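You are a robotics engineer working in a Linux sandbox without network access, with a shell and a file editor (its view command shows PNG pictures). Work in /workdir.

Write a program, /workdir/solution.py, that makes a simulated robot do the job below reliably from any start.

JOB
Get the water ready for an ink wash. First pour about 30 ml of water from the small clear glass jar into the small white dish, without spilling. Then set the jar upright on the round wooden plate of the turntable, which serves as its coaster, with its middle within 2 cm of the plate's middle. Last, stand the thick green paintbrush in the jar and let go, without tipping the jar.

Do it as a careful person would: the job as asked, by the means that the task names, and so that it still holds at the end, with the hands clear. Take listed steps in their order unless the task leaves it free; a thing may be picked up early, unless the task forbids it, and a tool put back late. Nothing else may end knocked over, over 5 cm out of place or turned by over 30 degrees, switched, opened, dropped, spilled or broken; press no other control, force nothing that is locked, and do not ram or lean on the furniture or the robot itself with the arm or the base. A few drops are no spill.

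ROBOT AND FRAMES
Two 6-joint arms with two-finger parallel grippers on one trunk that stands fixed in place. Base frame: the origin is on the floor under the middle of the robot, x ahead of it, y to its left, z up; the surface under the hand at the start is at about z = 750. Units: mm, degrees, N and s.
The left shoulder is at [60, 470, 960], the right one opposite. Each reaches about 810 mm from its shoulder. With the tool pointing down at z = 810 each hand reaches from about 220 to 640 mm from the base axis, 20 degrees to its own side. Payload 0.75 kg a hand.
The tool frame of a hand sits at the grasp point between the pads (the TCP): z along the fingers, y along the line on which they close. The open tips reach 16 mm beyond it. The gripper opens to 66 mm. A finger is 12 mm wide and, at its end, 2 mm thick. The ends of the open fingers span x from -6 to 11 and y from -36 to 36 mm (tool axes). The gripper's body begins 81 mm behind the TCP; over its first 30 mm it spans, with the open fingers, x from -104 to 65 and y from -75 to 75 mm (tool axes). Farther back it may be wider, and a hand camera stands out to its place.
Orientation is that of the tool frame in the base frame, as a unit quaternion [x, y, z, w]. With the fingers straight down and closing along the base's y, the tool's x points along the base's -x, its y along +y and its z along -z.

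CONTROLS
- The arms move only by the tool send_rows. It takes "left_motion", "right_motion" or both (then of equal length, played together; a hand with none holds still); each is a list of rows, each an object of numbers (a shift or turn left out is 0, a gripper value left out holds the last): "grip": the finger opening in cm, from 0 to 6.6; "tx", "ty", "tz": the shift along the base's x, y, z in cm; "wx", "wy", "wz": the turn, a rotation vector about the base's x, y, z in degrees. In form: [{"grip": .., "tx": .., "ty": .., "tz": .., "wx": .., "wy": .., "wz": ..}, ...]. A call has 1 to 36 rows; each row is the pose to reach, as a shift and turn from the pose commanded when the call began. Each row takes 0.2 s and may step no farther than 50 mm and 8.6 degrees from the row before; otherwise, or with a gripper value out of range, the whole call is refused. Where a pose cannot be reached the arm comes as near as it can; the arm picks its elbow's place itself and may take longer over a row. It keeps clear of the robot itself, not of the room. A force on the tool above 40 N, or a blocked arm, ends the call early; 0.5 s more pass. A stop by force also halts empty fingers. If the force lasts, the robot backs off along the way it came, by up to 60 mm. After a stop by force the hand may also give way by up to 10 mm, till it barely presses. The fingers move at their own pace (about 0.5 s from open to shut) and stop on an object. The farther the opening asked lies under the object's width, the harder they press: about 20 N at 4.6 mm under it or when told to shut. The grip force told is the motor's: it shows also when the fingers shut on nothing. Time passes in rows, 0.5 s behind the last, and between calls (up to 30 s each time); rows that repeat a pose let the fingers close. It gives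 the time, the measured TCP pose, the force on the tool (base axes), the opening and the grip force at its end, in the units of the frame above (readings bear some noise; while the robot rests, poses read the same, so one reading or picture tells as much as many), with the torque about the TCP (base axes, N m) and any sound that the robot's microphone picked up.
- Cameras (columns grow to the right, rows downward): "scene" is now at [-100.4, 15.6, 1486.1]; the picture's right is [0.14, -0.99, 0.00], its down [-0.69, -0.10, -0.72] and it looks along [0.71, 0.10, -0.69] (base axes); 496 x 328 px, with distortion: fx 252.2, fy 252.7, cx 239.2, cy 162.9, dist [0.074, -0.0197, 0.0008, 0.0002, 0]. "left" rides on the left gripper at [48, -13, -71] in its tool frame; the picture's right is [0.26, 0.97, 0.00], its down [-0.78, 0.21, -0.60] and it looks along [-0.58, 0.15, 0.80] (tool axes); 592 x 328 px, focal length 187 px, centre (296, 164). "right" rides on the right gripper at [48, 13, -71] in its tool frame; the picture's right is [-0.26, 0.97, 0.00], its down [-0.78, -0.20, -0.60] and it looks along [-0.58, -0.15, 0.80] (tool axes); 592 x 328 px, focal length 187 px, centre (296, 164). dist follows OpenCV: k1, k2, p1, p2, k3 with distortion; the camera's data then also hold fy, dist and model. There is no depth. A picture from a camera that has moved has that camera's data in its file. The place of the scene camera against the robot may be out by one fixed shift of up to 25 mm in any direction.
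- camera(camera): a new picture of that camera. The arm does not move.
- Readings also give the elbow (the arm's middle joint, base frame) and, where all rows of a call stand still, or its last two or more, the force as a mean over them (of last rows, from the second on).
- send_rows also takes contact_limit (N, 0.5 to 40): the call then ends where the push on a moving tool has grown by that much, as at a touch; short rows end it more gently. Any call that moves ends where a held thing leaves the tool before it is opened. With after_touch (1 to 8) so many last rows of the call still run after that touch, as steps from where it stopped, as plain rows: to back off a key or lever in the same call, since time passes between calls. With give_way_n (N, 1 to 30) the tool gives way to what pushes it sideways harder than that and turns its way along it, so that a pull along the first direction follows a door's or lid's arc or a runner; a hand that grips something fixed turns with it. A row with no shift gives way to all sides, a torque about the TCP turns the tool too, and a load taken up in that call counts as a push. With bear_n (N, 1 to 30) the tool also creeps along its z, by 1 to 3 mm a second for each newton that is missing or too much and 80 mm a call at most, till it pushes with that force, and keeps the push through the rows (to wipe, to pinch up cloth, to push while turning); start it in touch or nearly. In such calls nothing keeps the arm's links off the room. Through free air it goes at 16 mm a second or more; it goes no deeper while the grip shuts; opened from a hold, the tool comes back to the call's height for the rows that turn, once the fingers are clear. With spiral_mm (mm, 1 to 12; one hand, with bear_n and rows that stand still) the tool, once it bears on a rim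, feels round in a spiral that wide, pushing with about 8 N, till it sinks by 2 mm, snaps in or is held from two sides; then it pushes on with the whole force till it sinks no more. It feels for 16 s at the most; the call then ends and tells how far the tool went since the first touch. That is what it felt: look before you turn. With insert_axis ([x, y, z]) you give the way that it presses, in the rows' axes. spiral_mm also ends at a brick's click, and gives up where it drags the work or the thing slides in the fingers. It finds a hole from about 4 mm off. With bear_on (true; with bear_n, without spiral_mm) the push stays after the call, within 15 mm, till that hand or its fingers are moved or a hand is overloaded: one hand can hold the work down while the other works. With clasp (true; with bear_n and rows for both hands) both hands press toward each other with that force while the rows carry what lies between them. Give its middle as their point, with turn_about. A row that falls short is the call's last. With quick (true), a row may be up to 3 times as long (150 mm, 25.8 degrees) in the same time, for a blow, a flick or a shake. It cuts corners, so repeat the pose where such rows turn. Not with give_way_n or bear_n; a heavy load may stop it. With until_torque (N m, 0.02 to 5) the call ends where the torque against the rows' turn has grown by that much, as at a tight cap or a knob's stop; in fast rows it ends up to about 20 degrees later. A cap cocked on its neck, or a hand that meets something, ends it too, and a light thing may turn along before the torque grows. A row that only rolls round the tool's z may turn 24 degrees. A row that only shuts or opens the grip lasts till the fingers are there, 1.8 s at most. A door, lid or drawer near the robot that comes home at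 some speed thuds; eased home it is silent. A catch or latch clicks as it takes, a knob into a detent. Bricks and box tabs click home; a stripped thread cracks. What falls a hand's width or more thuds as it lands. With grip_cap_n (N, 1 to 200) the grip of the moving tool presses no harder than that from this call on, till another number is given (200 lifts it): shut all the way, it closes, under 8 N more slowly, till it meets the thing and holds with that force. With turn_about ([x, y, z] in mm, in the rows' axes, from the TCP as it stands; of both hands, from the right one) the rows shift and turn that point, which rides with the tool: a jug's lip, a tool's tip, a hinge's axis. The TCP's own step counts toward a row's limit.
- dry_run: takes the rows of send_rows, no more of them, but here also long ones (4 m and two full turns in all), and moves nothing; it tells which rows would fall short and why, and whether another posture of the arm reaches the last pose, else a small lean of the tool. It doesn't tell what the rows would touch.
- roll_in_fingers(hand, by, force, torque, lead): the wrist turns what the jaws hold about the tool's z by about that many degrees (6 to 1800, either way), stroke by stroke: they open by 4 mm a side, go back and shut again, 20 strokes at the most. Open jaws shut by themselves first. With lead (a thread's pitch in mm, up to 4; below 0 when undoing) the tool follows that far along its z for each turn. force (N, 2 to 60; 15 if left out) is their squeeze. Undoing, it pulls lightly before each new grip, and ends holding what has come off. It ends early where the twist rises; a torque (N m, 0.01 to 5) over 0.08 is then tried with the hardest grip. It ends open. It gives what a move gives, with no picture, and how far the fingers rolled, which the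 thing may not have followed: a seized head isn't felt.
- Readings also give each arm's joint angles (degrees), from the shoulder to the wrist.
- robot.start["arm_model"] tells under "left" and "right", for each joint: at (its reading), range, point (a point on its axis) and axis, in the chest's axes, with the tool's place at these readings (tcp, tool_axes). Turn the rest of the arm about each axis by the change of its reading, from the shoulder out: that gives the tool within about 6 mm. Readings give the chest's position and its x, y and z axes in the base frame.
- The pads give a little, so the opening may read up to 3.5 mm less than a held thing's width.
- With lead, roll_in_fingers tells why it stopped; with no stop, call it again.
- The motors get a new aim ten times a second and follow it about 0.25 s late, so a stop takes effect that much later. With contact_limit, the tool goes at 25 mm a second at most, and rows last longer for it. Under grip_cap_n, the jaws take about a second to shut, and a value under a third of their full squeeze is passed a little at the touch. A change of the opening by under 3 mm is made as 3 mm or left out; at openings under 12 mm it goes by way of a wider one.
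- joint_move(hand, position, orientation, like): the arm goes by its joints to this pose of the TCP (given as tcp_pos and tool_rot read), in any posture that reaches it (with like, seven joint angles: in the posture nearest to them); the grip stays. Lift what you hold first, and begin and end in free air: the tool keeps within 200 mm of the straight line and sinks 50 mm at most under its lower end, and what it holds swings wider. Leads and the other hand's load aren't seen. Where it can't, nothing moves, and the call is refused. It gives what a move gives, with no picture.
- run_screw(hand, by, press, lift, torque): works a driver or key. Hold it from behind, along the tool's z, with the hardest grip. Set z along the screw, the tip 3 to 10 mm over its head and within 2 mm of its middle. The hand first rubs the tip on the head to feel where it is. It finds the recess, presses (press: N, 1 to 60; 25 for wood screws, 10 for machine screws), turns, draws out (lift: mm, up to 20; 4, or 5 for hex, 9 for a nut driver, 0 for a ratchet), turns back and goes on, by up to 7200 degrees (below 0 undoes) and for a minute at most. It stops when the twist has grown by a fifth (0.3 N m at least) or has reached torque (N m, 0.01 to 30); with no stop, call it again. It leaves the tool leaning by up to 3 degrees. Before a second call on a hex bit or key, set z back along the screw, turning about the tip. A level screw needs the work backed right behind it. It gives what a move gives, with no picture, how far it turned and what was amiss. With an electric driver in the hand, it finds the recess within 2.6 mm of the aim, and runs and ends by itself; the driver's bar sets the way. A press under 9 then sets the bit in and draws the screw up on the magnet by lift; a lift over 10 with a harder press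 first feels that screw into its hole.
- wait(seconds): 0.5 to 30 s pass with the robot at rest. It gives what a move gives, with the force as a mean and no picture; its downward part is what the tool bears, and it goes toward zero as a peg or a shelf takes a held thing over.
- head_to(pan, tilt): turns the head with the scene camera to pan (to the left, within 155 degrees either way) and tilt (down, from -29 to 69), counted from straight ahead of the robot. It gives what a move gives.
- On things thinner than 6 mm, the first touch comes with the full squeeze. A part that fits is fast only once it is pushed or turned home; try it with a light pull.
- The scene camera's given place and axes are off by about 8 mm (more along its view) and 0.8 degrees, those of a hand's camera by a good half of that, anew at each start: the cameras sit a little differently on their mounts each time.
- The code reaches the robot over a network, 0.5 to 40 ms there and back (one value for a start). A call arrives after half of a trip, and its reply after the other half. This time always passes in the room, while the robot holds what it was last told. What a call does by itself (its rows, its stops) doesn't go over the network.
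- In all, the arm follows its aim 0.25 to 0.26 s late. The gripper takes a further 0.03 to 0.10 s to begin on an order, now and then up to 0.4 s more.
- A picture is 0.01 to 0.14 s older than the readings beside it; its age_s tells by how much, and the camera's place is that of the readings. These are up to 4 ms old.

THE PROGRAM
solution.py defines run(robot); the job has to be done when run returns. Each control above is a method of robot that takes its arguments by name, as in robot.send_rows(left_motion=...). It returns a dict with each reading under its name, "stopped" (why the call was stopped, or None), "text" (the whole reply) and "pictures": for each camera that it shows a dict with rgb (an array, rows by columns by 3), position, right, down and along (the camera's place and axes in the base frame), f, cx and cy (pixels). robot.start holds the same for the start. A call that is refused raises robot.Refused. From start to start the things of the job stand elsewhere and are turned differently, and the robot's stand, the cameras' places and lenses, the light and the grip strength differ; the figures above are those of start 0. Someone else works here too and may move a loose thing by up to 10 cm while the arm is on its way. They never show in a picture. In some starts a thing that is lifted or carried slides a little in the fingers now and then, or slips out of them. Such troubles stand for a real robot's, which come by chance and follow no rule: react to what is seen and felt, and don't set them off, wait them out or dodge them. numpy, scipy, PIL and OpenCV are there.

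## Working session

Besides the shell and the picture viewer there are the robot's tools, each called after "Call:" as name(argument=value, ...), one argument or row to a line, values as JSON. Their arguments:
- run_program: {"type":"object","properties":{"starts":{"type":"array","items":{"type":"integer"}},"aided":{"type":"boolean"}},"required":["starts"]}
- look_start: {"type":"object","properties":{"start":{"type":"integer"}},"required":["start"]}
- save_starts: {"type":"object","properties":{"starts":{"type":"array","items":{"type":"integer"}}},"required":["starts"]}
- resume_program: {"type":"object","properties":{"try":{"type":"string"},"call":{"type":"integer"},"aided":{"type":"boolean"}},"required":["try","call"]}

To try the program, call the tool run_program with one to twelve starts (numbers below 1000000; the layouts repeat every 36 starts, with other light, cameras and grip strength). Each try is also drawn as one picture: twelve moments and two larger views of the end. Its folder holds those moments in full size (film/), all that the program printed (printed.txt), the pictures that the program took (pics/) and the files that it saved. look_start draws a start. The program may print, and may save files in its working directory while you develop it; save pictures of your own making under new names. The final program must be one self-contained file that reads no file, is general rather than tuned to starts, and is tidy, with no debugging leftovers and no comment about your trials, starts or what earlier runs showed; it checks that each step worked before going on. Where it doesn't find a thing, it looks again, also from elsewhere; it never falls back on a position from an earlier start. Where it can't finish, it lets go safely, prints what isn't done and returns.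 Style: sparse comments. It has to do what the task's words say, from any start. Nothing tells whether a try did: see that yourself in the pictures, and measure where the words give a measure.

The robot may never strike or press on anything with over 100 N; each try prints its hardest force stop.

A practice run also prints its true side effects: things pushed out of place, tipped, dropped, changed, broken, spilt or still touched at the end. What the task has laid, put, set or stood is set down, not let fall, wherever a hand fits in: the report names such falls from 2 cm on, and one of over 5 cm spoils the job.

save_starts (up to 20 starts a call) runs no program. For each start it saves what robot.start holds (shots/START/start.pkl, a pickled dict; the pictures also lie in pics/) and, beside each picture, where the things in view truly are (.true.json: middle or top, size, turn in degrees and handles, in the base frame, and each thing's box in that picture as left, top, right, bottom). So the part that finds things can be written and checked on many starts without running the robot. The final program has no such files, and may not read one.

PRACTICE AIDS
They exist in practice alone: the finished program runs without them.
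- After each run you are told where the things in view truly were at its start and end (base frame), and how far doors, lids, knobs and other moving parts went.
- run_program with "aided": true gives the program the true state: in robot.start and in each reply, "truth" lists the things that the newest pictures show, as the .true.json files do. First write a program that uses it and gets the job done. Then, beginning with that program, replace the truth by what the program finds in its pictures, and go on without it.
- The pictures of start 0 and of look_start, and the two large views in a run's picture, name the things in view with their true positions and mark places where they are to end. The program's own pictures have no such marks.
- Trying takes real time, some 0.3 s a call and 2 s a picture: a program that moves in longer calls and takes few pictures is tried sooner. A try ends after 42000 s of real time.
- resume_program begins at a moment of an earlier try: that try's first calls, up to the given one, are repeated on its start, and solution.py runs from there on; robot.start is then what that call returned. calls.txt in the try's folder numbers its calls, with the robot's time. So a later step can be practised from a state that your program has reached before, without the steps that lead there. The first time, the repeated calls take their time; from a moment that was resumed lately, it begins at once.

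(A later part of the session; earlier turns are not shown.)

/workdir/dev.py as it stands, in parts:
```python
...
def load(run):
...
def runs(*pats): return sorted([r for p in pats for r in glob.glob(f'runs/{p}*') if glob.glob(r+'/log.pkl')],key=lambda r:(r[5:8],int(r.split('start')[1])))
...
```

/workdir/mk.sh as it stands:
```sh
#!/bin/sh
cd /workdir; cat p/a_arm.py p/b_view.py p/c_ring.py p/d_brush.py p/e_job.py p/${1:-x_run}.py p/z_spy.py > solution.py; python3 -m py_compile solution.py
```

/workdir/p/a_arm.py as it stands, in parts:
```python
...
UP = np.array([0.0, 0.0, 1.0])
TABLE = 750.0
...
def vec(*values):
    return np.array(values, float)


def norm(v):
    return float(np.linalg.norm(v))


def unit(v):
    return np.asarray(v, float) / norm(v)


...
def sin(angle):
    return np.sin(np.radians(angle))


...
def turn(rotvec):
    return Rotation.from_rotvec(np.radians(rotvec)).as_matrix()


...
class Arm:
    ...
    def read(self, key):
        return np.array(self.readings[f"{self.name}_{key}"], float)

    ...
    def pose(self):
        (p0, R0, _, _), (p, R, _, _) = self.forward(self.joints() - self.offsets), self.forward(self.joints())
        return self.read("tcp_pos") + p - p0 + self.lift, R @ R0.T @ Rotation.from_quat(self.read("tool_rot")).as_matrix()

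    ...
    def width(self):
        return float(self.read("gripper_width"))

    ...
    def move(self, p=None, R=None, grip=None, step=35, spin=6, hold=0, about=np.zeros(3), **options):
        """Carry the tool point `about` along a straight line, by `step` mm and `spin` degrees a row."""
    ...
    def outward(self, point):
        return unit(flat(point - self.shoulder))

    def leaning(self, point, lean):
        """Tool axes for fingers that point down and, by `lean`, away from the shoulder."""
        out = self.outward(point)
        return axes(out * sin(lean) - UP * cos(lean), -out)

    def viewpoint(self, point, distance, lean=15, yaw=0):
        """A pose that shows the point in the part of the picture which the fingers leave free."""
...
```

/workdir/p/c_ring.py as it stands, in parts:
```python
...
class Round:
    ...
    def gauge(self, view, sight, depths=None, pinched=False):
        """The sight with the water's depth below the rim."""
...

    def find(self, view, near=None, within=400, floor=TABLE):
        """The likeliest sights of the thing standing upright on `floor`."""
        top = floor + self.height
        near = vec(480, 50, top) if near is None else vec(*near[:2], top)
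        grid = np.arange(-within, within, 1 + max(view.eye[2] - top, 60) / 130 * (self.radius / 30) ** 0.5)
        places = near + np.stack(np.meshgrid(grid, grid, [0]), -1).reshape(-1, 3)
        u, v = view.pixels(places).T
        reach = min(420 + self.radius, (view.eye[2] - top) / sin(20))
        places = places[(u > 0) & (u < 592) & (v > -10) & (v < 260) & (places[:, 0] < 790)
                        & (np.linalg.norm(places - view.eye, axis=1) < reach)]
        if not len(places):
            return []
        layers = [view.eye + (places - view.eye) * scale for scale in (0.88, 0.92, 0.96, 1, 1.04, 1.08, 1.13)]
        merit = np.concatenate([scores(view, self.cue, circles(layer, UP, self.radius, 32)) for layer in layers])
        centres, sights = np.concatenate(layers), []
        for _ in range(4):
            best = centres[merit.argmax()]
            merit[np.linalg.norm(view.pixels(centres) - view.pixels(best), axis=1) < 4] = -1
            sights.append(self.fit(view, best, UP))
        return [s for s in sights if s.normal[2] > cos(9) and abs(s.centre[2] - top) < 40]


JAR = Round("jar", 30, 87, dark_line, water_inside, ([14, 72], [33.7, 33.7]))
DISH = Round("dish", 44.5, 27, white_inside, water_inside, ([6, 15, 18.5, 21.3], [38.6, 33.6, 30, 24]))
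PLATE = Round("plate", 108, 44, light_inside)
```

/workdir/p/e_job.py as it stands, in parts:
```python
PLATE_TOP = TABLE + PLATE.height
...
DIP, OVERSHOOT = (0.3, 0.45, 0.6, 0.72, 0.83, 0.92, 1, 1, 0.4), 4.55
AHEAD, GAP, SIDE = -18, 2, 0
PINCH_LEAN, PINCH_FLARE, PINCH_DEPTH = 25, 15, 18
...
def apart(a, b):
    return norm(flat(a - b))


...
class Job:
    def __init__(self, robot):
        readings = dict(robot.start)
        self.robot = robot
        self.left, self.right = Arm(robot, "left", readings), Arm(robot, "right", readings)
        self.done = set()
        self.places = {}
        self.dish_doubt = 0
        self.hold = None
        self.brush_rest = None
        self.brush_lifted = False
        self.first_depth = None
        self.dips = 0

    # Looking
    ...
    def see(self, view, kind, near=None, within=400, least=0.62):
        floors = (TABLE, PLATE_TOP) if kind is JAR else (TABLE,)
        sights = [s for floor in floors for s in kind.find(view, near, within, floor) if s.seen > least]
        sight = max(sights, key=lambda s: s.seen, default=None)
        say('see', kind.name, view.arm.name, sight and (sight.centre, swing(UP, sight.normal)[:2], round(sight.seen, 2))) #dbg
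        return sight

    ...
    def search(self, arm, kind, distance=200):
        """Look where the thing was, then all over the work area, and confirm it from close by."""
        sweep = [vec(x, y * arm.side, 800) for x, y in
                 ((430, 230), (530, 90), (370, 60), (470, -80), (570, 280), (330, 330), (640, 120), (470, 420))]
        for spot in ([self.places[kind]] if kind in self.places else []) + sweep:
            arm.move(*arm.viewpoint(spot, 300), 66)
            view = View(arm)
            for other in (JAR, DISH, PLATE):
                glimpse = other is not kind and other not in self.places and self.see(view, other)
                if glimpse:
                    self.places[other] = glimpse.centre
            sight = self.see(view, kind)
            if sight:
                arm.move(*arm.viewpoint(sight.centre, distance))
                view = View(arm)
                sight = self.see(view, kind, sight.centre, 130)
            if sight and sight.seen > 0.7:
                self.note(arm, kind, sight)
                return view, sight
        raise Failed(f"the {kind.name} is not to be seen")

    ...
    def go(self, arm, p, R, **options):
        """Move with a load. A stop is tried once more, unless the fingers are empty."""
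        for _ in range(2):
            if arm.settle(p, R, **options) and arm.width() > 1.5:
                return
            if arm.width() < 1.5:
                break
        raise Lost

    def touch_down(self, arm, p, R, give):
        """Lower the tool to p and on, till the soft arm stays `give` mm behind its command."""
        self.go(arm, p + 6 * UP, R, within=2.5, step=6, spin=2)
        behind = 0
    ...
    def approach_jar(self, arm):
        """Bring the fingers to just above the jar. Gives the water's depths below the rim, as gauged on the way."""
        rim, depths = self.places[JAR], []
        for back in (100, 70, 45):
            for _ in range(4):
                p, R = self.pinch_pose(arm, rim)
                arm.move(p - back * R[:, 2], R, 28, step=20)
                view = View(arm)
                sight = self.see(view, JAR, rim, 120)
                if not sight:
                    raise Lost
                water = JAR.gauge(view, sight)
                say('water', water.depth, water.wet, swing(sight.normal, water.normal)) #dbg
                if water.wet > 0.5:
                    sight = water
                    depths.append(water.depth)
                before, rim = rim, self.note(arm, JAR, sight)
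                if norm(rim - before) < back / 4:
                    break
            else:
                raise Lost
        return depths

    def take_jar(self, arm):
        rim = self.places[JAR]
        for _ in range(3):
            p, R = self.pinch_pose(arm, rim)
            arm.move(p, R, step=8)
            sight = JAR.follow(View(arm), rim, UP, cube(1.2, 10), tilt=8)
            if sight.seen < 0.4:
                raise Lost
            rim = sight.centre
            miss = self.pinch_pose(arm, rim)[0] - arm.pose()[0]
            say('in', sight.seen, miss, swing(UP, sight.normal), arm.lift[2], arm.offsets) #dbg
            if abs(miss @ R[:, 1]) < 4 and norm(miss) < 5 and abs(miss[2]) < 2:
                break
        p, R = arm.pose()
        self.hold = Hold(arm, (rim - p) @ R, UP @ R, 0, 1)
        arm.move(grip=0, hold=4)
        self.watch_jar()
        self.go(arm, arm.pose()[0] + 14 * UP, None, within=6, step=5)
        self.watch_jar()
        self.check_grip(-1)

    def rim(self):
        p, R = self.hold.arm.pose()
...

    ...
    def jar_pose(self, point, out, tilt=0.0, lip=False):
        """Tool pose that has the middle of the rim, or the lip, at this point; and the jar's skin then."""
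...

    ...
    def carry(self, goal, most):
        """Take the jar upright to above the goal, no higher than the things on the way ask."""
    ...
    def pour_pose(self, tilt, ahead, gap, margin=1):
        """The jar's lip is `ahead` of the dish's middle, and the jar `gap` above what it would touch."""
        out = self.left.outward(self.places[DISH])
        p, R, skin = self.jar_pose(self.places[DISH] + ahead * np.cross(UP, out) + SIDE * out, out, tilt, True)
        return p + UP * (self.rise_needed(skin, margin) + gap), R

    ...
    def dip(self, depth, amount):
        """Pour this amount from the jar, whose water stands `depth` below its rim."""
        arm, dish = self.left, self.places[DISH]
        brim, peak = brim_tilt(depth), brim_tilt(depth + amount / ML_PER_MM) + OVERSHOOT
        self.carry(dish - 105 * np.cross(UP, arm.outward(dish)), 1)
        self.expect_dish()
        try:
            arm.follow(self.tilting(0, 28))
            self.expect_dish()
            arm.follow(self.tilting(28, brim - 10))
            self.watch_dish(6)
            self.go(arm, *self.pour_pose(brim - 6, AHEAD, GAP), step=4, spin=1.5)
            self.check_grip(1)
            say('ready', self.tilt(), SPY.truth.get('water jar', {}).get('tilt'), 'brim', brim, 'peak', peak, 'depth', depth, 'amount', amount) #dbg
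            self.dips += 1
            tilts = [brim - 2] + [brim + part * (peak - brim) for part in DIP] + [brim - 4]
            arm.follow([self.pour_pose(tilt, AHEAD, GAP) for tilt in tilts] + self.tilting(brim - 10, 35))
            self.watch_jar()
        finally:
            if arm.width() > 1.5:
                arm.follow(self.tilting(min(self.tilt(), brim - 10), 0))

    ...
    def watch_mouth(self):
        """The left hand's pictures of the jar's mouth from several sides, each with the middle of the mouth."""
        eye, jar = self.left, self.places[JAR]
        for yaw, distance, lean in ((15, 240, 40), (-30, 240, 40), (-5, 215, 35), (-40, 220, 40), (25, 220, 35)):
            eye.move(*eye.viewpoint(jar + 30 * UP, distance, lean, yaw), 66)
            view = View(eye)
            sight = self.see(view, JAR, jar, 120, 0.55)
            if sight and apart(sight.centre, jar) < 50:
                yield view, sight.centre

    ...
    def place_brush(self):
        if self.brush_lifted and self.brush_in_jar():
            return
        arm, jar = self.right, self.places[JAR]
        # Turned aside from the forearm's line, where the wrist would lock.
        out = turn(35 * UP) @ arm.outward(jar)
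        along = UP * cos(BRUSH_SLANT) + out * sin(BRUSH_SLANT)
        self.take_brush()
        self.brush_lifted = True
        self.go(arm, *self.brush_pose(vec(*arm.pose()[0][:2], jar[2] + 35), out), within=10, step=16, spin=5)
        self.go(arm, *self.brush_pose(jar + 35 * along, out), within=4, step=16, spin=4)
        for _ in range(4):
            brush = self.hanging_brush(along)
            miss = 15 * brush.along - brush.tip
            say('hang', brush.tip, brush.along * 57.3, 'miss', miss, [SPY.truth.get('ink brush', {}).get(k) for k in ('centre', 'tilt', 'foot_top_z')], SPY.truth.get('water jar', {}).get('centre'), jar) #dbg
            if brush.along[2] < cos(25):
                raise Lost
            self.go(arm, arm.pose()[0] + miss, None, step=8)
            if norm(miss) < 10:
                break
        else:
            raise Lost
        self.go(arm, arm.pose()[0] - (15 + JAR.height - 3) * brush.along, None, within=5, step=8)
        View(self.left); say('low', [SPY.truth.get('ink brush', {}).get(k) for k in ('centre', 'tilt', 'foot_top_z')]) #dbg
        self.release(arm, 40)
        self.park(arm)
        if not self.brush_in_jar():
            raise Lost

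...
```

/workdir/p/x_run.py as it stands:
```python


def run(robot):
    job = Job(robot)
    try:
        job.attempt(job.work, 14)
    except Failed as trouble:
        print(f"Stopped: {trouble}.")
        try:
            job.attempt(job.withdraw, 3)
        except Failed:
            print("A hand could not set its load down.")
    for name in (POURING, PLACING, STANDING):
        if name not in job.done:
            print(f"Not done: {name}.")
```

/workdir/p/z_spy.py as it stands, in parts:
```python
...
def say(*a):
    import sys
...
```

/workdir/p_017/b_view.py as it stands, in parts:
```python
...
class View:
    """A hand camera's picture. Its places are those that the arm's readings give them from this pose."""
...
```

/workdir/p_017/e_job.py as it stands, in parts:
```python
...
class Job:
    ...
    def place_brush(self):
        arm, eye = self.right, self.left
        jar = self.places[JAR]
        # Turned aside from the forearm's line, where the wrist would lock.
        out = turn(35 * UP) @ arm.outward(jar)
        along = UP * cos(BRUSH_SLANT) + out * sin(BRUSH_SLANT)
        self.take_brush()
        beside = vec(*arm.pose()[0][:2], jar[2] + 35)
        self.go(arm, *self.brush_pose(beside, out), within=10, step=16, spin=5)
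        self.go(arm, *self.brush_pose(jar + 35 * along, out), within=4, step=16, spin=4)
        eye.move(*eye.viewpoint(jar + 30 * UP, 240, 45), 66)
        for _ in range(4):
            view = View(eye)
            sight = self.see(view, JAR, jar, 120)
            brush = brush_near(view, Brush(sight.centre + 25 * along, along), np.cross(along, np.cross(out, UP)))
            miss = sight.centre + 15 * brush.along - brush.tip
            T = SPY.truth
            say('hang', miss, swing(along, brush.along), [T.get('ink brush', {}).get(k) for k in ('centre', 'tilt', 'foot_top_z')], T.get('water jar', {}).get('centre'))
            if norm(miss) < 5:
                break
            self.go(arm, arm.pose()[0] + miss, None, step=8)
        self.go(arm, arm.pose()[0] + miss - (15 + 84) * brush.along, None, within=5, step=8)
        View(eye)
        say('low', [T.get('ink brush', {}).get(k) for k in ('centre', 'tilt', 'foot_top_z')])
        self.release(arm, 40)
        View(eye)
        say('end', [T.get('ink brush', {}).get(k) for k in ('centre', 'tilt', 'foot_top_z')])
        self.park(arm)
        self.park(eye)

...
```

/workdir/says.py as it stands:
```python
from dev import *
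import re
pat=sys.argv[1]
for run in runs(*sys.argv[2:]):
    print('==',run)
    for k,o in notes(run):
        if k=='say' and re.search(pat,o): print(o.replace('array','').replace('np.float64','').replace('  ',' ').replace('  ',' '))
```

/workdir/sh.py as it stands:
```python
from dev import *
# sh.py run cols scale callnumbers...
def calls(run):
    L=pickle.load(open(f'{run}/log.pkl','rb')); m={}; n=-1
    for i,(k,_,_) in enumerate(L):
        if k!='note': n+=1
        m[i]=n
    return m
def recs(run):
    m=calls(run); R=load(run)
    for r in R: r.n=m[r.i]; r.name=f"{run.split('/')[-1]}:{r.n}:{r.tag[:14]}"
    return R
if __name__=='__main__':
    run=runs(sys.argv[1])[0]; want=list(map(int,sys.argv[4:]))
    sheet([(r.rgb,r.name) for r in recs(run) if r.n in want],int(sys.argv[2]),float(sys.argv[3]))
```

```bash
cd /workdir && cp -r p p_020 && python3 - <<'E'
import re
def sub(f,a,b):
    s=open(f).read(); assert s.count(a)==1,(a,s.count(a)); open(f,'w').write(s.replace(a,b))
e='p/e_job.py'
sub('p/c_ring.py',"/ sin(20))","/ sin(25))")
sub(e,"AHEAD, GAP, SIDE = -18, 2, 0","AHEAD, GAP = -15, 2")
sub(e,'''        floors = (TABLE, PLATE_TOP) if kind is JAR else (TABLE,)
        sights = [s for floor in floors for s in kind.find(view, near, within, floor) if s.seen > least]
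        sight = max(sights, key=lambda s: s.seen, default=None)
''','''        """The best sight of the thing, or None. A fainter one will do where the thing is expected."""
        def merit(sight):
            return sight.seen + 0.12 * (near is not None and apart(sight.centre, near) < 30)

        sights = kind.find(view, near, within)
        if kind is JAR:
            # The edges of the dish can pass for the jar's rim.
            dish = self.see(view, DISH, near, within + 100, 0.95 if near is None else 0.85)
            sights = [s for s in sights + kind.find(view, near, within, PLATE_TOP)
                      if not dish or norm(np.cross(unit(s.centre - view.eye), dish.centre - view.eye)) > 32]
        sight = max((s for s in sights if merit(s) > least), key=merit, default=None)
''')
sub(e,"dish = self.see(view, DISH, near, within + 100, 0.95 if near is None else 0.85)","dish = self.see(view, DISH, least=0.88)")
sub(e,'''            sight = self.see(view, kind)
            if sight:
                arm.move(*arm.viewpoint(sight.centre, distance))
                view = View(arm)
                sight = self.see(view, kind, sight.centre, 130)
            if sight and sight.seen > 0.7:
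''','''            sight = self.see(view, kind, self.places.get(kind))
            if sight:
                arm.move(*arm.viewpoint(sight.centre, distance))
                view = View(arm)
                sight = self.see(view, kind, sight.centre, 130, 0.7)
            if sight:
''')
sub(e,'''                if not sight:
                    raise Lost
                water = JAR.gauge(view, sight)''','''                if not sight:
                    break
                water = JAR.gauge(view, sight)''')
sub(e,'''            else:
                raise Lost
        return depths''','''            else:
                raise Lost
            if not sight and back < 100:
                raise Lost
        return depths''')
sub(e,'''        out = self.left.outward(self.places[DISH])
        p, R, skin = self.jar_pose(self.places[DISH] + ahead * np.cross(UP, out) + SIDE * out, out, tilt, True)
''','''        p, R, skin = self.jar_pose(self.places[DISH] + ahead * np.cross(UP, self.tip_axis), self.tip_axis, tilt, True)
''')
sub(e,'''        self.carry(dish - 105 * np.cross(UP, arm.outward(dish)), 1)
''','''        # The lip comes lowest where the jar's bottom is clear of the plate.
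        for yaw in range(0, -51, -10):
            self.tip_axis = turn(yaw * UP) @ arm.outward(dish)
            if apart(dish - 85 * np.cross(UP, self.tip_axis), self.places[PLATE]) > PLATE.radius + 52:
                break
        self.carry(dish - 105 * np.cross(UP, self.tip_axis), 1)
''')
sub(e,"        self.first_depth = None\n","        self.first_depth = None\n        self.tip_axis = None\n")
sub(e,'''        arm.move(grip=0, hold=4)
        self.go(arm, arm.pose()[0] + 30 * UP, None, within=8, step=8)
        say('width', arm.width()) #dbg
        if arm.width() < 4:
            raise Lost
''','''        if not arm.move(grip=0, hold=4):
            arm.move(grip=0, hold=4)
        self.go(arm, arm.pose()[0] + 30 * UP, None, within=8, step=8)
        say('width', arm.width()) #dbg
        if not 4 < arm.width() < 14:
            raise Lost
''')
sub(e,'''        self.brush_lifted = True
''','''        self.brush_lifted = True
        p, R = arm.pose()
        if R[:, 0] @ out > 0:
            # Taken the other way round, it is first turned back above the jar's height.
            self.go(arm, vec(*p[:2], jar[2] + 40), None, within=10, step=16)
            self.go(arm, None, arm.leaning(p, 0), within=10)
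''')
sub(e,'''sight = self.see(view, JAR, jar, 120, 0.55)''','''sight = self.see(view, JAR, jar, 120)''')
sub('p/x_run.py',"job.work, 14","job.work, 24")
E
grep -n "def settle" -A9 p/a_arm.py
```

```text
171:    def settle(self, p, R, within=2.0, **options):
172-        """Move, and make up for what the soft joints have missed."""
173-        for _ in range(3):
174-            if not self.move(p, R, **options):
175-                return False
176-            if norm(self.pose()[0] - p) < within:
177-                break
178-        return True
179-
180-    def outward(self, point):
```

```bash
cd /workdir && python3 - <<'E'
def sub(f,a,b):
    s=open(f).read(); assert s.count(a)==1,(a,s.count(a)); open(f,'w').write(s.replace(a,b))
sub('p/e_job.py',"self.go(arm, None, arm.leaning(p, 0), within=10)","self.go(arm, arm.pose()[0], arm.leaning(p, 0), within=10)")
E
./mk.sh
```

```text
(no output)
```

Call:
run_program(
  starts=[63,53,99,56,57,58,59,60,61,62],
  aided=true,
)

```text
start 63: the program ran to its end; ended at 389 s after 262 calls; force stops 3, the hardest at 40 N; side effects: spilled 8 ml or g; something was spilt; picture: runs/021_start63/film.png
truly, at the start (base frame, mm): water jar middle [338.0, 121.0, 794.0], turned 48.0 degrees; mixing dish middle [494.0, 99.0, 765.0], turned 2.0 degrees; turntable top [420.0, -100.0, 795.0], turned -90.0 degrees; ink brush middle [420.0, -250.0, 756.0], turned -90.0 degrees; turntable plate middle [420.0, -100.0, 788.0], turned to -0.0 degrees (shut 0.0, open 360.0)
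truly, at the end (base frame, mm): water jar middle [423.0, -100.0, 839.0], turned 28.0 degrees; mixing dish middle [494.0, 99.0, 765.0], turned 2.0 degrees; turntable top [420.0, -100.0, 795.0], turned -96.0 degrees; ink brush middle [427.0, -81.0, 880.0], turned -81.0 degrees; turntable plate middle [420.0, -100.0, 788.0], turned to -6.3 degrees (shut 0.0, open 360.0)
truly, parts that move: turntable plate turns from 0 (shut) to 360 (open) degrees: -0 at the start, -6.6 to -0 on the way, -6.3 at the end
   STOP 78 stopped in row 13 (left hand): the force on the tool passed its limit at 40 N (the readings are from after the stop); the commanded pose is now the measured one
   STOP 120 stopped in row 13 (left hand): the force on the tool passed its limit at 40 N (the readings are from after the stop); the commanded pose is now the measured one
   STOP 160 stopped in row 13 (left hand): the force on the tool passed its limit at 40 N (the readings are from after the stop); the commanded pose is now the measured one

start 53: the program ran to its end; ended at 861 s after 515 calls; force stops 0; side effects: none; picture: runs/021_start53/film.png
truly, at the start (base frame, mm): water jar middle [377.0, 104.0, 794.0], turned -3.0 degrees; mixing dish middle [487.0, 263.0, 765.0], turned -43.0 degrees; turntable top [470.0, -50.0, 795.0], turned -90.0 degrees; ink brush middle [470.0, -200.0, 756.0], turned -90.0 degrees; turntable plate middle [470.0, -50.0, 788.0], turned to -0.0 degrees (shut 0.0, open 360.0)
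truly, at the end (base frame, mm): water jar middle [469.0, -51.0, 839.0], turned -8.0 degrees; mixing dish middle [487.0, 263.0, 765.0], turned -43.0 degrees; turntable top [470.0, -50.0, 795.0], turned -91.0 degrees; ink brush middle [476.0, -167.0, 756.0], turned -98.0 degrees
truly, parts that move: turntable plate turns from 0 (shut) to 360 (open) degrees: -0 at the start, -1.4 to -0 on the way, -1.4 at the end
recover 96 ['place_brush', 'take_brush']
   STOP 116 stopped in row 5 (right hand): the held thing left the tool; the commanded pose is now the measured one
recover 116 ['place_brush', 'go']
recover 138 ['place_brush', 'take_brush']
recover 158 ['place_brush', 'take_brush']
recover 175 ['place_brush', 'take_brush']
recover 194 ['place_brush', 'take_brush']
recover 211 ['place_brush', 'take_brush']
recover 230 ['place_brush', 'take_brush']
recover 247 ['place_brush', 'take_brush']
recover 266 ['place_brush', 'take_brush']
recover 283 ['place_brush', 'take_brush']
recover 299 ['place_brush', 'take_brush']
recover 318 ['place_brush', 'take_brush']
recover 338 ['place_brush', 'take_brush']
recover 358 ['place_brush', 'take_brush']
recover 375 ['place_brush', 'take_brush']
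recover 391 ['place_brush', 'take_brush']
recover 410 ['place_brush', 'take_brush']
recover 427 ['place_brush', 'take_brush']
recover 443 ['place_brush', 'take_brush']
recover 459 ['place_brush', 'take_brush']
recover 478 ['place_brush', 'take_brush']
recover 495 ['place_brush', 'take_brush']
recover 511 ['place_brush', 'take_brush']
Stopped: things kept slipping or moving.
Not done: standing the brush in the jar.

start 99: the program ran to its end; ended at 286 s after 188 calls; force stops 3, the hardest at 40 N; side effects: spilled 12 ml or g; something was spilt; picture: runs/021_start99/film.png
truly, at the start (base frame, mm): water jar middle [338.0, 121.0, 794.0], turned 48.0 degrees; mixing dish middle [494.0, 99.0, 765.0], turned 2.0 degrees; turntable top [420.0, -100.0, 795.0], turned -90.0 degrees; ink brush middle [420.0, -250.0, 756.0], turned -90.0 degrees; turntable plate middle [420.0, -100.0, 788.0], turned to -0.0 degrees (shut 0.0, open 360.0)
truly, at the end (base frame, mm): water jar middle [306.0, 39.0, 794.0], turned 47.0 degrees; mixing dish middle [494.0, 99.0, 765.0], turned 2.0 degrees; turntable top [420.0, -100.0, 795.0], turned -90.0 degrees; ink brush middle [420.0, -250.0, 756.0], turned -90.0 degrees; turntable plate middle [420.0, -100.0, 788.0], turned to -0.0 degrees (shut 0.0, open 360.0)
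truly, parts that move: turntable plate turns from 0 (shut) to 360 (open) degrees: -0 at the start, -0 to -0 on the way, -0 at the end
   STOP 34 stopped in row 13 (left hand): the force on the tool passed its limit at 40 N (the readings are from after the stop); the commanded pose is now the measured one
   STOP 83 stopped in row 13 (left hand): the force on the tool passed its limit at 40 N (the readings are from after the stop); the commanded pose is now the measured one
   STOP 126 stopped in row 13 (left hand): the force on the tool passed its limit at 40 N (the readings are from after the stop); the commanded pose is now the measured one
Stopped: too little water has gone into the dish.
Not done: pouring the water.
Not done: setting the jar on the plate.
Not done: standing the brush in the jar.

start 56: the program ran to its end; ended at 200 s after 130 calls; force stops 0; side effects: none; picture: runs/021_start56/film.png
truly, at the start (base frame, mm): water jar middle [488.0, 59.0, 794.0], turned 81.0 degrees; mixing dish middle [525.0, 208.0, 765.0], turned -70.0 degrees; turntable top [470.0, -150.0, 795.0], turned -90.0 degrees; ink brush middle [470.0, -300.0, 756.0], turned -90.0 degrees; turntable plate middle [470.0, -150.0, 788.0], turned to -0.0 degrees (shut 0.0, open 360.0); ruler middle [760.0, -305.0, 751.0], turned 2.0 degrees
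truly, at the end (base frame, mm): water jar middle [470.0, -150.0, 839.0], turned 52.0 degrees; mixing dish middle [525.0, 208.0, 765.0], turned -70.0 degrees; turntable top [470.0, -150.0, 795.0], turned -95.0 degrees; ink brush middle [477.0, -133.0, 880.0], turned -61.0 degrees; turntable plate middle [470.0, -150.0, 788.0], turned to -5.0 degrees (shut 0.0, open 360.0)
truly, parts that move: turntable plate turns from 0 (shut) to 360 (open) degrees: -0 at the start, -6.6 to -0 on the way, -5 at the end

start 57: the program ran to its end; ended at 206 s after 137 calls; force stops 0; side effects: none; picture: runs/021_start57/film.png
truly, at the start (base frame, mm): water jar middle [551.0, 87.0, 794.0], turned 38.0 degrees; mixing dish middle [551.0, 234.0, 765.0], turned -173.0 degrees; turntable top [470.0, -100.0, 795.0], turned -90.0 degrees; ink brush middle [470.0, -250.0, 756.0], turned -90.0 degrees; turntable plate middle [470.0, -100.0, 788.0], turned to -0.0 degrees (shut 0.0, open 360.0)
truly, at the end (base frame, mm): water jar middle [472.0, -97.0, 839.0], turned 9.0 degrees; mixing dish middle [551.0, 234.0, 765.0], turned -173.0 degrees; turntable top [470.0, -100.0, 795.0], turned -84.0 degrees; ink brush middle [473.0, -78.0, 880.0], turned -104.0 degrees
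truly, parts that move: turntable plate turns from 0 (shut) to 360 (open) degrees: -0 at the start, -0 to 6.1 on the way, 6.1 at the end

start 58: the program ran to its end; ended at 224 s after 158 calls; force stops 0; side effects: none; picture: runs/021_start58/film.png
truly, at the start (base frame, mm): water jar middle [444.0, 154.0, 794.0], turned 165.0 degrees; mixing dish middle [455.0, 290.0, 765.0], turned 9.0 degrees; turntable top [470.0, -150.0, 795.0], turned -90.0 degrees; ink brush middle [470.0, -300.0, 756.0], turned -90.0 degrees; turntable plate middle [470.0, -150.0, 788.0], turned to -0.0 degrees (shut 0.0, open 360.0)
truly, at the end (base frame, mm): water jar middle [471.0, -146.0, 839.0], turned 138.0 degrees; mixing dish middle [455.0, 290.0, 765.0], turned 9.0 degrees; turntable top [470.0, -150.0, 795.0], turned -71.0 degrees; ink brush middle [478.0, -129.0, 880.0], turned -79.0 degrees; turntable plate middle [470.0, -150.0, 788.0], turned to 19.3 degrees (shut 0.0, open 360.0)
truly, parts that move: turntable plate turns from 0 (shut) to 360 (open) degrees: -0 at the start, -0 to 19.3 on the way, 19.3 at the end
recover 97 ['place_brush', 'take_brush']
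recover 106 ['place_brush', 'take_brush']

start 59: the program ran to its end; ended at 209 s after 138 calls; force stops 0; side effects: none; picture: runs/021_start59/film.png
truly, at the start (base frame, mm): water jar middle [496.0, 102.0, 794.0], turned -28.0 degrees; mixing dish middle [550.0, 289.0, 765.0], turned -49.0 degrees; turntable top [520.0, -100.0, 795.0], turned -90.0 degrees; ink brush middle [520.0, -250.0, 756.0], turned -90.0 degrees; turntable plate middle [520.0, -100.0, 788.0], turned to -0.0 degrees (shut 0.0, open 360.0)
truly, at the end (base frame, mm): water jar middle [521.0, -100.0, 839.0], turned -53.0 degrees; mixing dish middle [550.0, 289.0, 765.0], turned -49.0 degrees; turntable top [520.0, -100.0, 795.0], turned -99.0 degrees; ink brush middle [528.0, -83.0, 880.0], turned -38.0 degrees
truly, parts that move: turntable plate turns from 0 (shut) to 360 (open) degrees: -0 at the start, -9.7 to -0 on the way, -9.5 at the end

start 60: the program ran to its end; ended at 205 s after 139 calls; force stops 0; side effects: none; picture: runs/021_start60/film.png
truly, at the start (base frame, mm): water jar middle [527.0, 107.0, 794.0], turned -88.0 degrees; mixing dish middle [477.0, 230.0, 765.0], turned -116.0 degrees; turntable top [470.0, -100.0, 795.0], turned -90.0 degrees; ink brush middle [470.0, -250.0, 756.0], turned -90.0 degrees; turntable plate middle [470.0, -100.0, 788.0], turned to -0.0 degrees (shut 0.0, open 360.0)
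truly, at the end (base frame, mm): water jar middle [467.0, -95.0, 839.0], turned -115.0 degrees; mixing dish middle [477.0, 230.0, 765.0], turned -115.0 degrees; turntable top [470.0, -100.0, 795.0], turned -83.0 degrees; ink brush middle [470.0, -76.0, 880.0], turned -75.0 degrees
truly, parts that move: turntable plate turns from 0 (shut) to 360 (open) degrees: -0 at the start, -0 to 7.3 on the way, 7.3 at the end

start 61: the program ran to its end; ended at 204 s after 131 calls; force stops 0; side effects: none; picture: runs/021_start61/film.png
truly, at the start (base frame, mm): water jar middle [376.0, 141.0, 794.0], turned -30.0 degrees; mixing dish middle [471.0, 328.0, 765.0], turned -146.0 degrees; turntable top [470.0, -100.0, 795.0], turned -90.0 degrees; ink brush middle [470.0, -250.0, 756.0], turned -90.0 degrees; turntable plate middle [470.0, -100.0, 788.0], turned to -0.0 degrees (shut 0.0, open 360.0)
truly, at the end (base frame, mm): water jar middle [471.0, -99.0, 839.0], turned -64.0 degrees; mixing dish middle [471.0, 328.0, 765.0], turned -146.0 degrees; turntable top [470.0, -100.0, 795.0], turned -98.0 degrees; ink brush middle [480.0, -82.0, 880.0], turned -56.0 degrees
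truly, parts that move: turntable plate turns from 0 (shut) to 360 (open) degrees: -0 at the start, -8 to -0 on the way, -8 at the end

start 62: the program ran to its end; ended at 207 s after 136 calls; force stops 0; side effects: none; picture: runs/021_start62/film.png
truly, at the start (base frame, mm): water jar middle [573.0, 146.0, 794.0], turned 165.0 degrees; mixing dish middle [371.0, 346.0, 765.0], turned -139.0 degrees; turntable top [470.0, -50.0, 795.0], turned -90.0 degrees; ink brush middle [470.0, -200.0, 756.0], turned -90.0 degrees; turntable plate middle [470.0, -50.0, 788.0], turned to -0.0 degrees (shut 0.0, open 360.0)
truly, at the end (base frame, mm): water jar middle [472.0, -51.0, 839.0], turned 132.0 degrees; mixing dish middle [371.0, 346.0, 765.0], turned -139.0 degrees; turntable top [470.0, -50.0, 795.0], turned -90.0 degrees; ink brush middle [475.0, -32.0, 880.0], turned -88.0 degrees
truly, parts that move: turntable plate turns from 0 (shut) to 360 (open) degrees: -0 at the start, -1.2 to 0.4 on the way, 0.4 at the end
```

```bash
cd /workdir && python3 says.py 'dish |ready|GAUGE|tilt|held' 021_start99 | cut -c1-230 | head -32; python3 - <<'E'
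import pickle
L=pickle.load(open('/workdir/runs/021_start99/log.pkl','rb')); n=-1
for k,a,o in L:
    if k=='note': continue
    n+=1
    if 24<=n<=46 and k=='send_rows': print(n,a['tag'],len(a.get('left_motion',[])),o['time'],o['left_tcp_pos'],o['left_contact_force'],o['left_joint angles'],o['left_elbow'])
E
```

```text
== runs/021_start99
[3] see dish left (([484.8, 105.3, 775.8]), ([-0.9, -2.5]), (0.97))
[3] see dish left (([484.8, 105.3, 775.8]), ([-0.9, -2.5]), (0.97))
[7] see dish left (([482.8, 96.1, 784.4]), ([-1.1, 1. ]), (1.0))
[9] see dish left (([487.4, 96.5, 781.9]), ([-1.8, 0.4]), (1.0))
[11] see dish left (([479.5, 103.4, 779.1]), ([-0.4, -1.9]), (1.0))
[13] see dish left (([482.6, 102.7, 779.6]), ([1.1, 0.8]), (0.96))
[15] see dish left None
[17] see dish left None
[19] see dish left None
[23] held 0.66 [-4.3 26.3 -7.5] axis [-24.2 -14.6 -49.9] tilt 0.88 w 4.80 wet 0.61 37.71 true [[334.0, 118.0, 794.0], 0]
[25] held 0.59 [-4.7 26.3 -7.8] axis [-22.9 -14.5 -50.5] tilt 0.67 w 4.80 wet 0.68 40.51 true [[334.0, 119.0, 807.0], 0]
[28] held 0.66 [-4.2 25.9 -8.7] axis [-23.1 -15.4 -50.1] tilt 1.18 w 4.80 wet 0.56 39.54 true [[388.0, 76.0, 826.0], 1]
[28] dish 0.54 [ 3.7 -11.7 4.8]
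[28] tilt 1.18 1 jar-dish error [ 3.1 4.6 -4. ]
[30] held 0.63 [-3.9 25.9 -8.9] axis [-23.7 -14.8 -50. ] tilt 29.53 w 4.80 wet 0.65 37.67 true [[445.0, 79.0, 851.0], 30]
[30] dish 0.58 [ 4.3 -1.5 4.6]
[30] tilt 29.53 30 jar-dish error [-0.3 4.1 -6.3]
[32] held 0.66 [-3.6 25.5 -8.9] axis [-24.2 -14.8 -49.8] tilt 42.92 w 4.80 wet 0.49 48.57 true [[432.0, 72.0, 835.0], 43]
[32] dish 0.62 [ 2.4 -1.5 -2.8]
[32] tilt 42.92 43 jar-dish error [-2. 7.3 -2.9]
[33] ready 46.53 47 brim 52.72 peak 62.71 depth 37.17 amount 30
[35] held 0.63 [-4. 25.6 -9.7] axis [-23. -16.5 -49.8] tilt 51.13 w 4.80 wet 0.42 39.04 true [[431.0, 70.0, 803.0], 53]
[48] see dish left (([486.5, 90.4, 774.7]), ([-1.3, 0.4]), (1.0))
[50] see dish left (([490. , 92.2, 771.9]), ([-2.3, -0. ]), (1.0))
[50] GAUGE 0.43 8.54 42.92
[52] see dish left (([485.7, 93.5, 779.6]), ([-0.8, 0.2]), (1.0))
[54] see dish left (([490.6, 94.8, 776.8]), ([-1.3, 0.1]), (1.0))
[54] GAUGE 0.42 20.97 0.61
[56] see dish left (([485.9, 94.6, 779.7]), ([-0.8, 0.3]), (1.0))
[58] see dish left (([488.9, 94.8, 777.9]), ([-0.7, -0.4]), (0.99))
[58] GAUGE 0.43 -2.77 95.16
24 go<take_jar 3 41.0 [312.3, 103.2, 846.5] [-1.1, 1.2, -13.3] [49.3, 17.2, 0.0, 116.0, 32.5, 26.6, -25.8] [155.1, 360.1, 1229.1]
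26 go<carry 2 42.1 [312.8, 103.2, 870.0] [-1.3, 1.1, -13.2] [49.3, 14.5, 0.0, 114.1, 27.1, 31.4, -20.5] [147.0, 368.9, 1235.9]
27 go<carry 5 43.6 [367.3, 59.1, 864.8] [-10.9, 13.2, -1.4] [48.0, 25.5, 0.0, 96.9, 22.6, 37.1, -15.0] [182.0, 334.1, 1204.9]
29 dip<pour 15 47.6 [442.0, 77.1, 898.1] [-23.4, 12.0, -2.3] [30.3, 47.4, 0.0, 59.3, 47.4, 84.5, -37.6] [286.1, 338.1, 1119.0]
31 dip<pour 7 49.8 [440.1, 74.7, 881.8] [-25.5, 12.7, 0.0] [28.5, 55.7, 0.0, 52.8, 56.4, 92.4, -35.1] [307.0, 336.0, 1079.9]
33 go<dip 7 52.0 [442.2, 74.4, 857.1] [-24.2, 12.8, 1.8] [27.9, 60.7, 0.0, 50.2, 59.1, 93.6, -36.2] [317.0, 333.9, 1054.8]
34 dip<pour 16 55.0 [447.2, 74.7, 847.9] [-29.9, 14.1, 2.8] [27.0, 66.9, 0.0, 42.8, 63.1, 98.4, -31.5] [327.1, 333.9, 1022.9]
36 dip<pour 20 59.7 [375.1, 51.4, 906.3] [17.3, -14.8, -5.3] [44.1, 28.8, 0.0, 82.8, 28.4, 58.6, -35.7] [201.0, 332.9, 1194.0]
37 go<carry 7 61.6 [287.0, 26.2, 902.3] [11.5, -15.4, -5.4] [57.1, 19.4, 0.0, 99.2, 23.0, 40.4, -14.5] [144.9, 339.1, 1223.1]
38 go<touch_down 10 64.2 [284.3, 28.4, 845.1] [1.5, -3.6, 3.9] [56.9, 24.8, 0.0, 103.4, 30.1, 31.9, -22.3] [158.0, 319.2, 1206.8]
39 go<touch_down 1 64.9 [286.0, 23.9, 846.0] [-10.1, 13.2, 0.2] [56.8, 25.4, 0.0, 102.3, 31.0, 32.4, -23.4] [160.2, 317.1, 1204.9]
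40 touch_down<set_down 3 66.1 [285.0, 25.0, 840.8] [1.3, -2.7, 4.6] [56.7, 25.9, 0.0, 102.6, 31.9, 32.1, -24.4] [161.0, 316.0, 1204.1]
41 touch_down<set_down 3 67.2 [285.3, 25.7, 837.1] [0.9, -3.8, 4.6] [56.6, 26.3, 0.0, 102.9, 32.5, 31.6, -25.3] [162.0, 314.1, 1202.9]
42 touch_down<set_down 3 68.3 [285.5, 25.5, 834.2] [3.5, -3.6, 5.1] [56.6, 26.6, 0.0, 103.0, 33.1, 31.0, -25.8] [163.0, 313.0, 1200.8]
43 touch_down<set_down 3 69.5 [285.6, 24.7, 834.1] [1.0, -1.4, 8.5] [56.6, 26.7, 0.0, 103.2, 33.7, 30.6, -26.5] [163.0, 313.0, 1200.8]
44 touch_down<set_down 3 70.6 [285.5, 23.2, 833.1] [1.1, -3.6, 10.4] [56.8, 26.8, 0.0, 103.2, 34.3, 30.1, -27.1] [163.2, 312.0, 1201.0]
45 release<set_down 3 71.9 [285.2, 24.0, 829.7] [1.2, -2.5, 7.4] [56.7, 27.2, 0.0, 103.3, 34.8, 30.0, -28.1] [165.0, 310.8, 1200.1]
46 release<set_down 8 74.0 [289.4, 57.5, 892.0] [8.3, -13.8, -5.0] [53.6, 16.4, 0.0, 106.8, 29.7, 37.4, -24.1] [144.0, 356.0, 1231.0]
```

View /workdir/runs/021_start99/film.png

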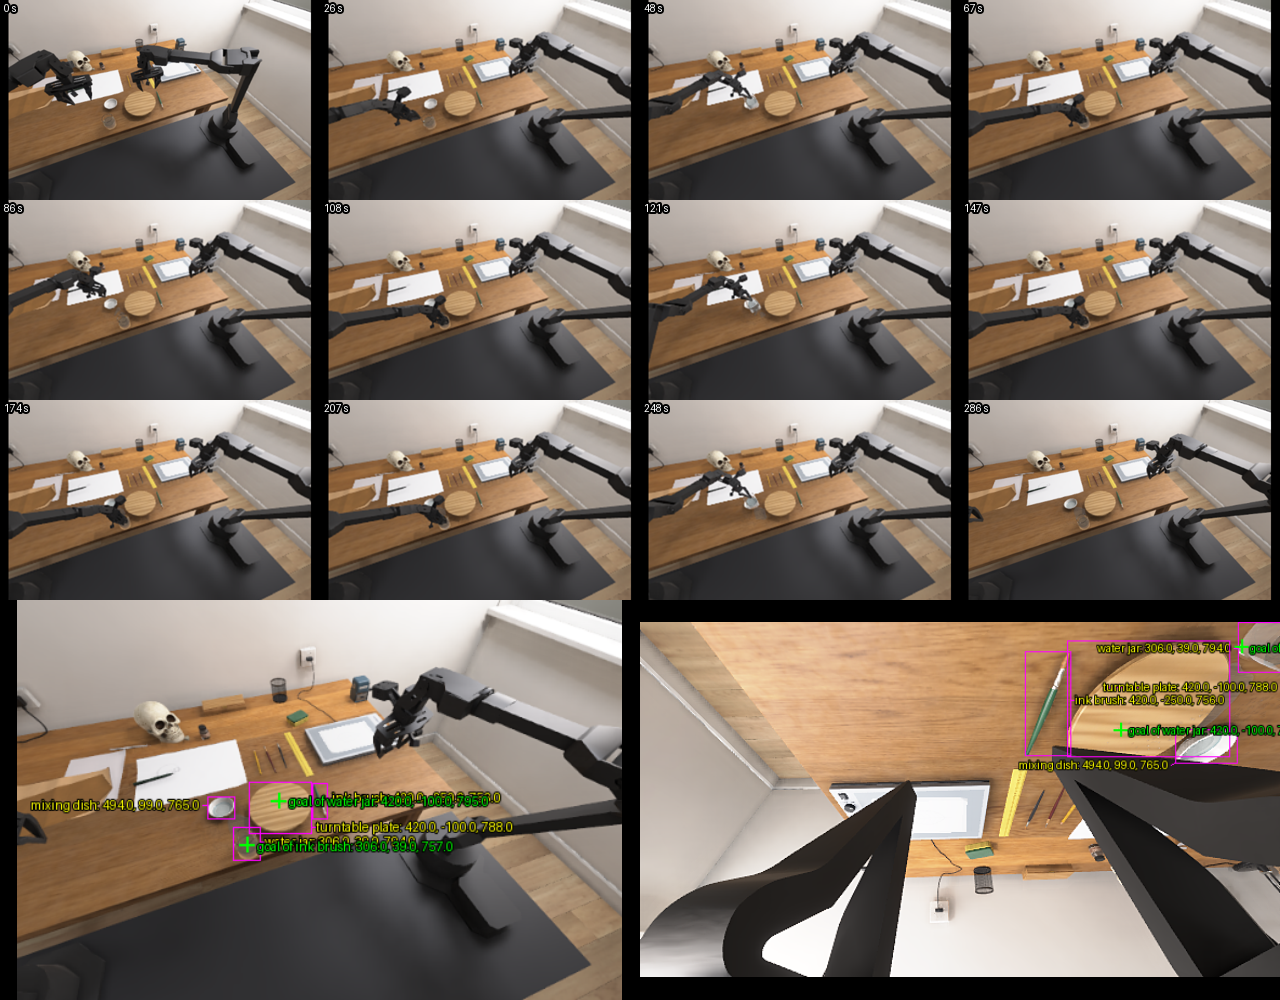

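```bash
cd /workdir && python3 says.py 'ready|GAUGE|water ' 021_start99 021_start63| cut -c1-130; cat > t38.py <<'E'
from sh import *
for run in runs(*sys.argv[1:]):
    L=pickle.load(open(run+'/log.pkl','rb')); n=-1; P=None; ready=0
    for k,a,o in L:
        if k=='note':
            if 'ready' in o: ready=1
            continue
        n+=1
        if k=='send_rows':
            if ready:
                m=a['left_motion']; ready=0
                print(run[5:],n,len(m),'dt %.1f'%(o['time']-P['time']),'F',P['left_contact_force'],'q',np.array(P['left_joint angles']),(o['stopped'] or '')[:20]); break
            P=o
E
python3 t38.py 018 019 020 021; rm -f v/a.png; python3 sh.py 021_start99 3 0.9 30 32 35 50 54 58
```

```text
== runs/021_start63
[15] water 38.81 0.71 [-0.6 0.4 0. ]
[17] water 37.94 0.68 [-0.7 0.1 0. ]
[19] water 37.05 0.72 [-1.3 -1.9 -0. ]
[33] ready 47.43 49 brim 53.28 peak 63.14 depth 37.94 amount 30
[51] GAUGE 1.00 15.37 16.27
[57] water 42.68 0.74 [0.2 0.1 0. ]
[59] water 42.54 0.74 [-1.4 2.5 0. ]
[61] water 42.66 0.69 [-0.9 2.2 0. ]
[77] ready 50.79 51 brim 56.44 peak 63.23 depth 42.66 amount 13.73
[95] GAUGE 0.98 14.62 18.93
[101] water 44.93 0.64 [-0.8 0.2 -0. ]
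[103] water 44.29 0.70 [-1.2 2.9 0. ]
[105] water 44.04 0.71 [-0.9 2.3 0. ]
[119] ready 51.28 53 brim 57.42 peak 63.71 depth 44.29 amount 11.07
[135] GAUGE 0.99 13.71 22.23
[141] water 45.94 0.65 [-1.6 0.9 -0. ]
[143] water 45.45 0.74 [-1.4 2.6 0. ]
[145] water 45.43 0.67 [-0.9 1.9 0. ]
[159] ready 52.10 53 brim 58.09 peak 63.83 depth 45.45 amount 7.77
[176] GAUGE 0.96 13.17 24.21
[188] water 46.47 0.72 [-0.5 0.2 0. ]
[190] water 46.30 0.65 [-1.1 0.5 -0. ]
[192] water 46.35 0.59 [-0.9 0.6 -0. ]
== runs/021_start99
[15] water 37.08 0.81 [0.2 0.1 0. ]
[17] water 37.69 0.79 [-0.3 1.2 0. ]
[19] water 37.17 0.77 [-0.9 0.4 0. ]
[33] ready 46.53 47 brim 52.72 peak 62.71 depth 37.17 amount 30
[50] GAUGE 0.43 8.54 42.92
[54] GAUGE 0.42 20.97 0.61
[58] GAUGE 0.43 -2.77 95.16
[64] water 42.86 0.84 [ 0.1 -0.4 -0. ]
[66] water 42.60 0.72 [-1.6 1.8 0. ]
[68] water 42.82 0.74 [-1.3 1.5 0. ]
[82] ready 50.43 52 brim 56.54 peak 62.71 depth 42.82 amount 9.85
[101] GAUGE 0.99 16.09 13.81
[107] water 44.95 0.83 [-0.1 -0.3 -0. ]
[109] water 44.78 0.77 [-0.9 1.6 0. ]
[111] water 45.06 0.83 [-1.7 1.1 -0. ]
[125] ready 52.18 54 brim 57.81 peak 64.79 depth 44.95 amount 16.19
[143] GAUGE 0.99 15.74 14.99
[149] water 46.54 0.81 [-0.2 -1. -0. ]
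[151] water 45.56 0.79 [-1.9 1.9 0. ]
[153] water 46.09 0.77 [-1.4 1.9 0. ]
[167] ready 52.56 54 brim 58.45 peak 65.18 depth 46.09 amount 15.01
[184] GAUGE 1.00 15.29 16.53
018_start36 39 13 dt 3.2 F [-16.2, 2.7, 2.4] q [  9.4  43.    0.   87.3  80.3  63.9 -48.4] 
018_start37 38 13 dt 3.2 F [-16.3, 0.1, 3.4] q [  5.2  39.1   0.   95.4  81.   61.8 -52.5] 
018_start38 38 13 dt 3.2 F [-14.3, 0.3, 3.5] q [  7.6  35.5   0.  106.1  87.4  64.3 -59.4] 
018_start39 41 13 dt 3.1 F [-0.8, -0.2, -13.0] q [ 10.6  37.6   0.  100.3  80.   66.  -53. ] 
019_start40 39 13 dt 3.2 F [18.9, -1.0, -12.8] q [  1.6  41.4   0.   92.5  82.7  63.2 -47.6] 
019_start41 86 14 dt 3.4 F [-15.6, -0.6, 2.7] q [  0.5  37.1   0.  103.   92.5  67.7 -58.2] 
019_start42 40 16 dt 3.9 F [-1.1, 2.1, -12.2] q [ 17.8  25.5   0.  126.2  91.1  66.3 -70.9] 
019_start43 40 13 dt 3.3 F [-17.7, 2.1, 2.8] q [ 10.7  45.3   0.   85.6  82.9  64.2 -42.9] 
019_start44 43 13 dt 3.2 F [-14.7, 2.0, 1.5] q [  7.4  33.3   0.  104.7  84.9  63.7 -56.8] 
019_start45 37 16 dt 3.7 F [-13.9, 2.4, 2.4] q [ 12.7  41.6   0.   92.7  84.   64.9 -49.5] 
019_start46 38 13 dt 3.2 F [-11.2, 1.6, 4.0] q [  9.5  34.6   0.  108.   88.4  61.6 -59.4] 
019_start47 40 13 dt 3.1 F [-11.9, -1.1, 4.3] q [  1.   23.7   0.  129.7  86.3  69.6 -69.7] 
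019_start48 43 17 dt 4.0 F [-10.9, -1.5, 3.7] q [ -0.5  21.7   0.  135.2  81.8  66.4 -73.9] 
019_start49 81 14 dt 3.3 F [-10.5, 1.3, 4.0] q [ 11.5  27.7   0.  125.7  93.1  66.3 -72.6] 
019_start50 35 13 dt 3.2 F [-10.6, -2.0, 3.7] q [ -3.   19.5   0.  139.3  77.3  67.6 -76.2] 
019_start51 69 16 dt 3.9 F [-12.4, 0.3, 3.5] q [  4.1  38.8   0.   98.3  82.9  63.9 -51. ] 
020_start52 42 16 dt 3.7 F [-11.5, 1.4, 3.2] q [  8.2  27.1   0.  125.5  87.4  66.5 -69.1] 
020_start53 235 16 dt 3.7 F [-11.5, 0.3, 3.3] q [ 10.   33.4   0.  110.2  87.   63.4 -61.4] 
020_start54 39 16 dt 3.7 F [-1.0, -1.3, -12.2] q [  2.3  36.1   0.  100.3  83.1  63.2 -55. ] 
020_start55 39 16 dt 3.8 F [-15.0, -3.1, 2.9] q [ -7.8  35.2   0.  104.9  86.7  62.7 -56.1] 
020_start63 35 16 dt 3.8 F [-19.0, 9.4, 2.8] q [ 29.   46.3   0.   76.2  75.   65.8 -34.4] 
020_start69 41 16 dt 3.7 F [-8.3, 0.2, 1.7] q [ 14.2  32.2   0.  115.   84.7  68.5 -60.9] 
020_start70 38 16 dt 3.7 F [-15.8, 2.0, 4.2] q [ 11.3  36.9   0.  101.9  88.6  63.1 -55.8] 
020_start75 41 15 dt 3.6 F [0.2, 0.2, -11.8] q [ 11.5  38.8   0.   96.7  76.   66.4 -47.9] 
021_start53 36 16 dt 3.8 F [-12.4, 1.0, 0.8] q [  9.5  34.2   0.  109.1  86.7  64.4 -60.3] 
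021_start56 37 16 dt 3.7 F [-14.3, 3.0, 2.5] q [ 15.5  41.2   0.   94.1  84.3  63.9 -50.6] 
021_start57 37 16 dt 3.7 F [-15.8, 3.0, 3.1] q [ 14.   41.3   0.   93.7  84.7  61.5 -53. ] 
021_start58 38 16 dt 3.8 F [-13.5, -0.2, 4.1] q [  5.9  29.8   0.  119.2  88.9  64.2 -68. ] 
021_start59 38 16 dt 3.7 F [-16.8, 0.6, 2.9] q [  7.1  41.    0.   95.1  81.2  66.  -51. ] 
021_start60 40 16 dt 3.7 F [-15.6, 2.9, 2.8] q [ 15.7  33.6   0.  105.7  79.1  62.4 -59.4] 
021_start61 36 16 dt 3.7 F [-2.2, 1.2, -12.6] q [  3.3  30.1   0.  114.9  79.8  65.1 -65.1] 
021_start62 37 17 dt 3.9 F [-9.6, -2.4, 4.2] q [ -1.7  23.2   0.  136.8  84.3  68.7 -78.8] 
021_start63 34 18 dt 4.2 F [-27.3, 13.4, 1.2] q [ 28.   62.5   0.   47.6  60.5  95.  -33.2] 
021_start99 34 16 dt 3.0 F [-24.2, 12.8, 1.8] q [ 27.9  60.7   0.   50.2  59.1  93.6 -36.2] stopped in row 13 (l
```

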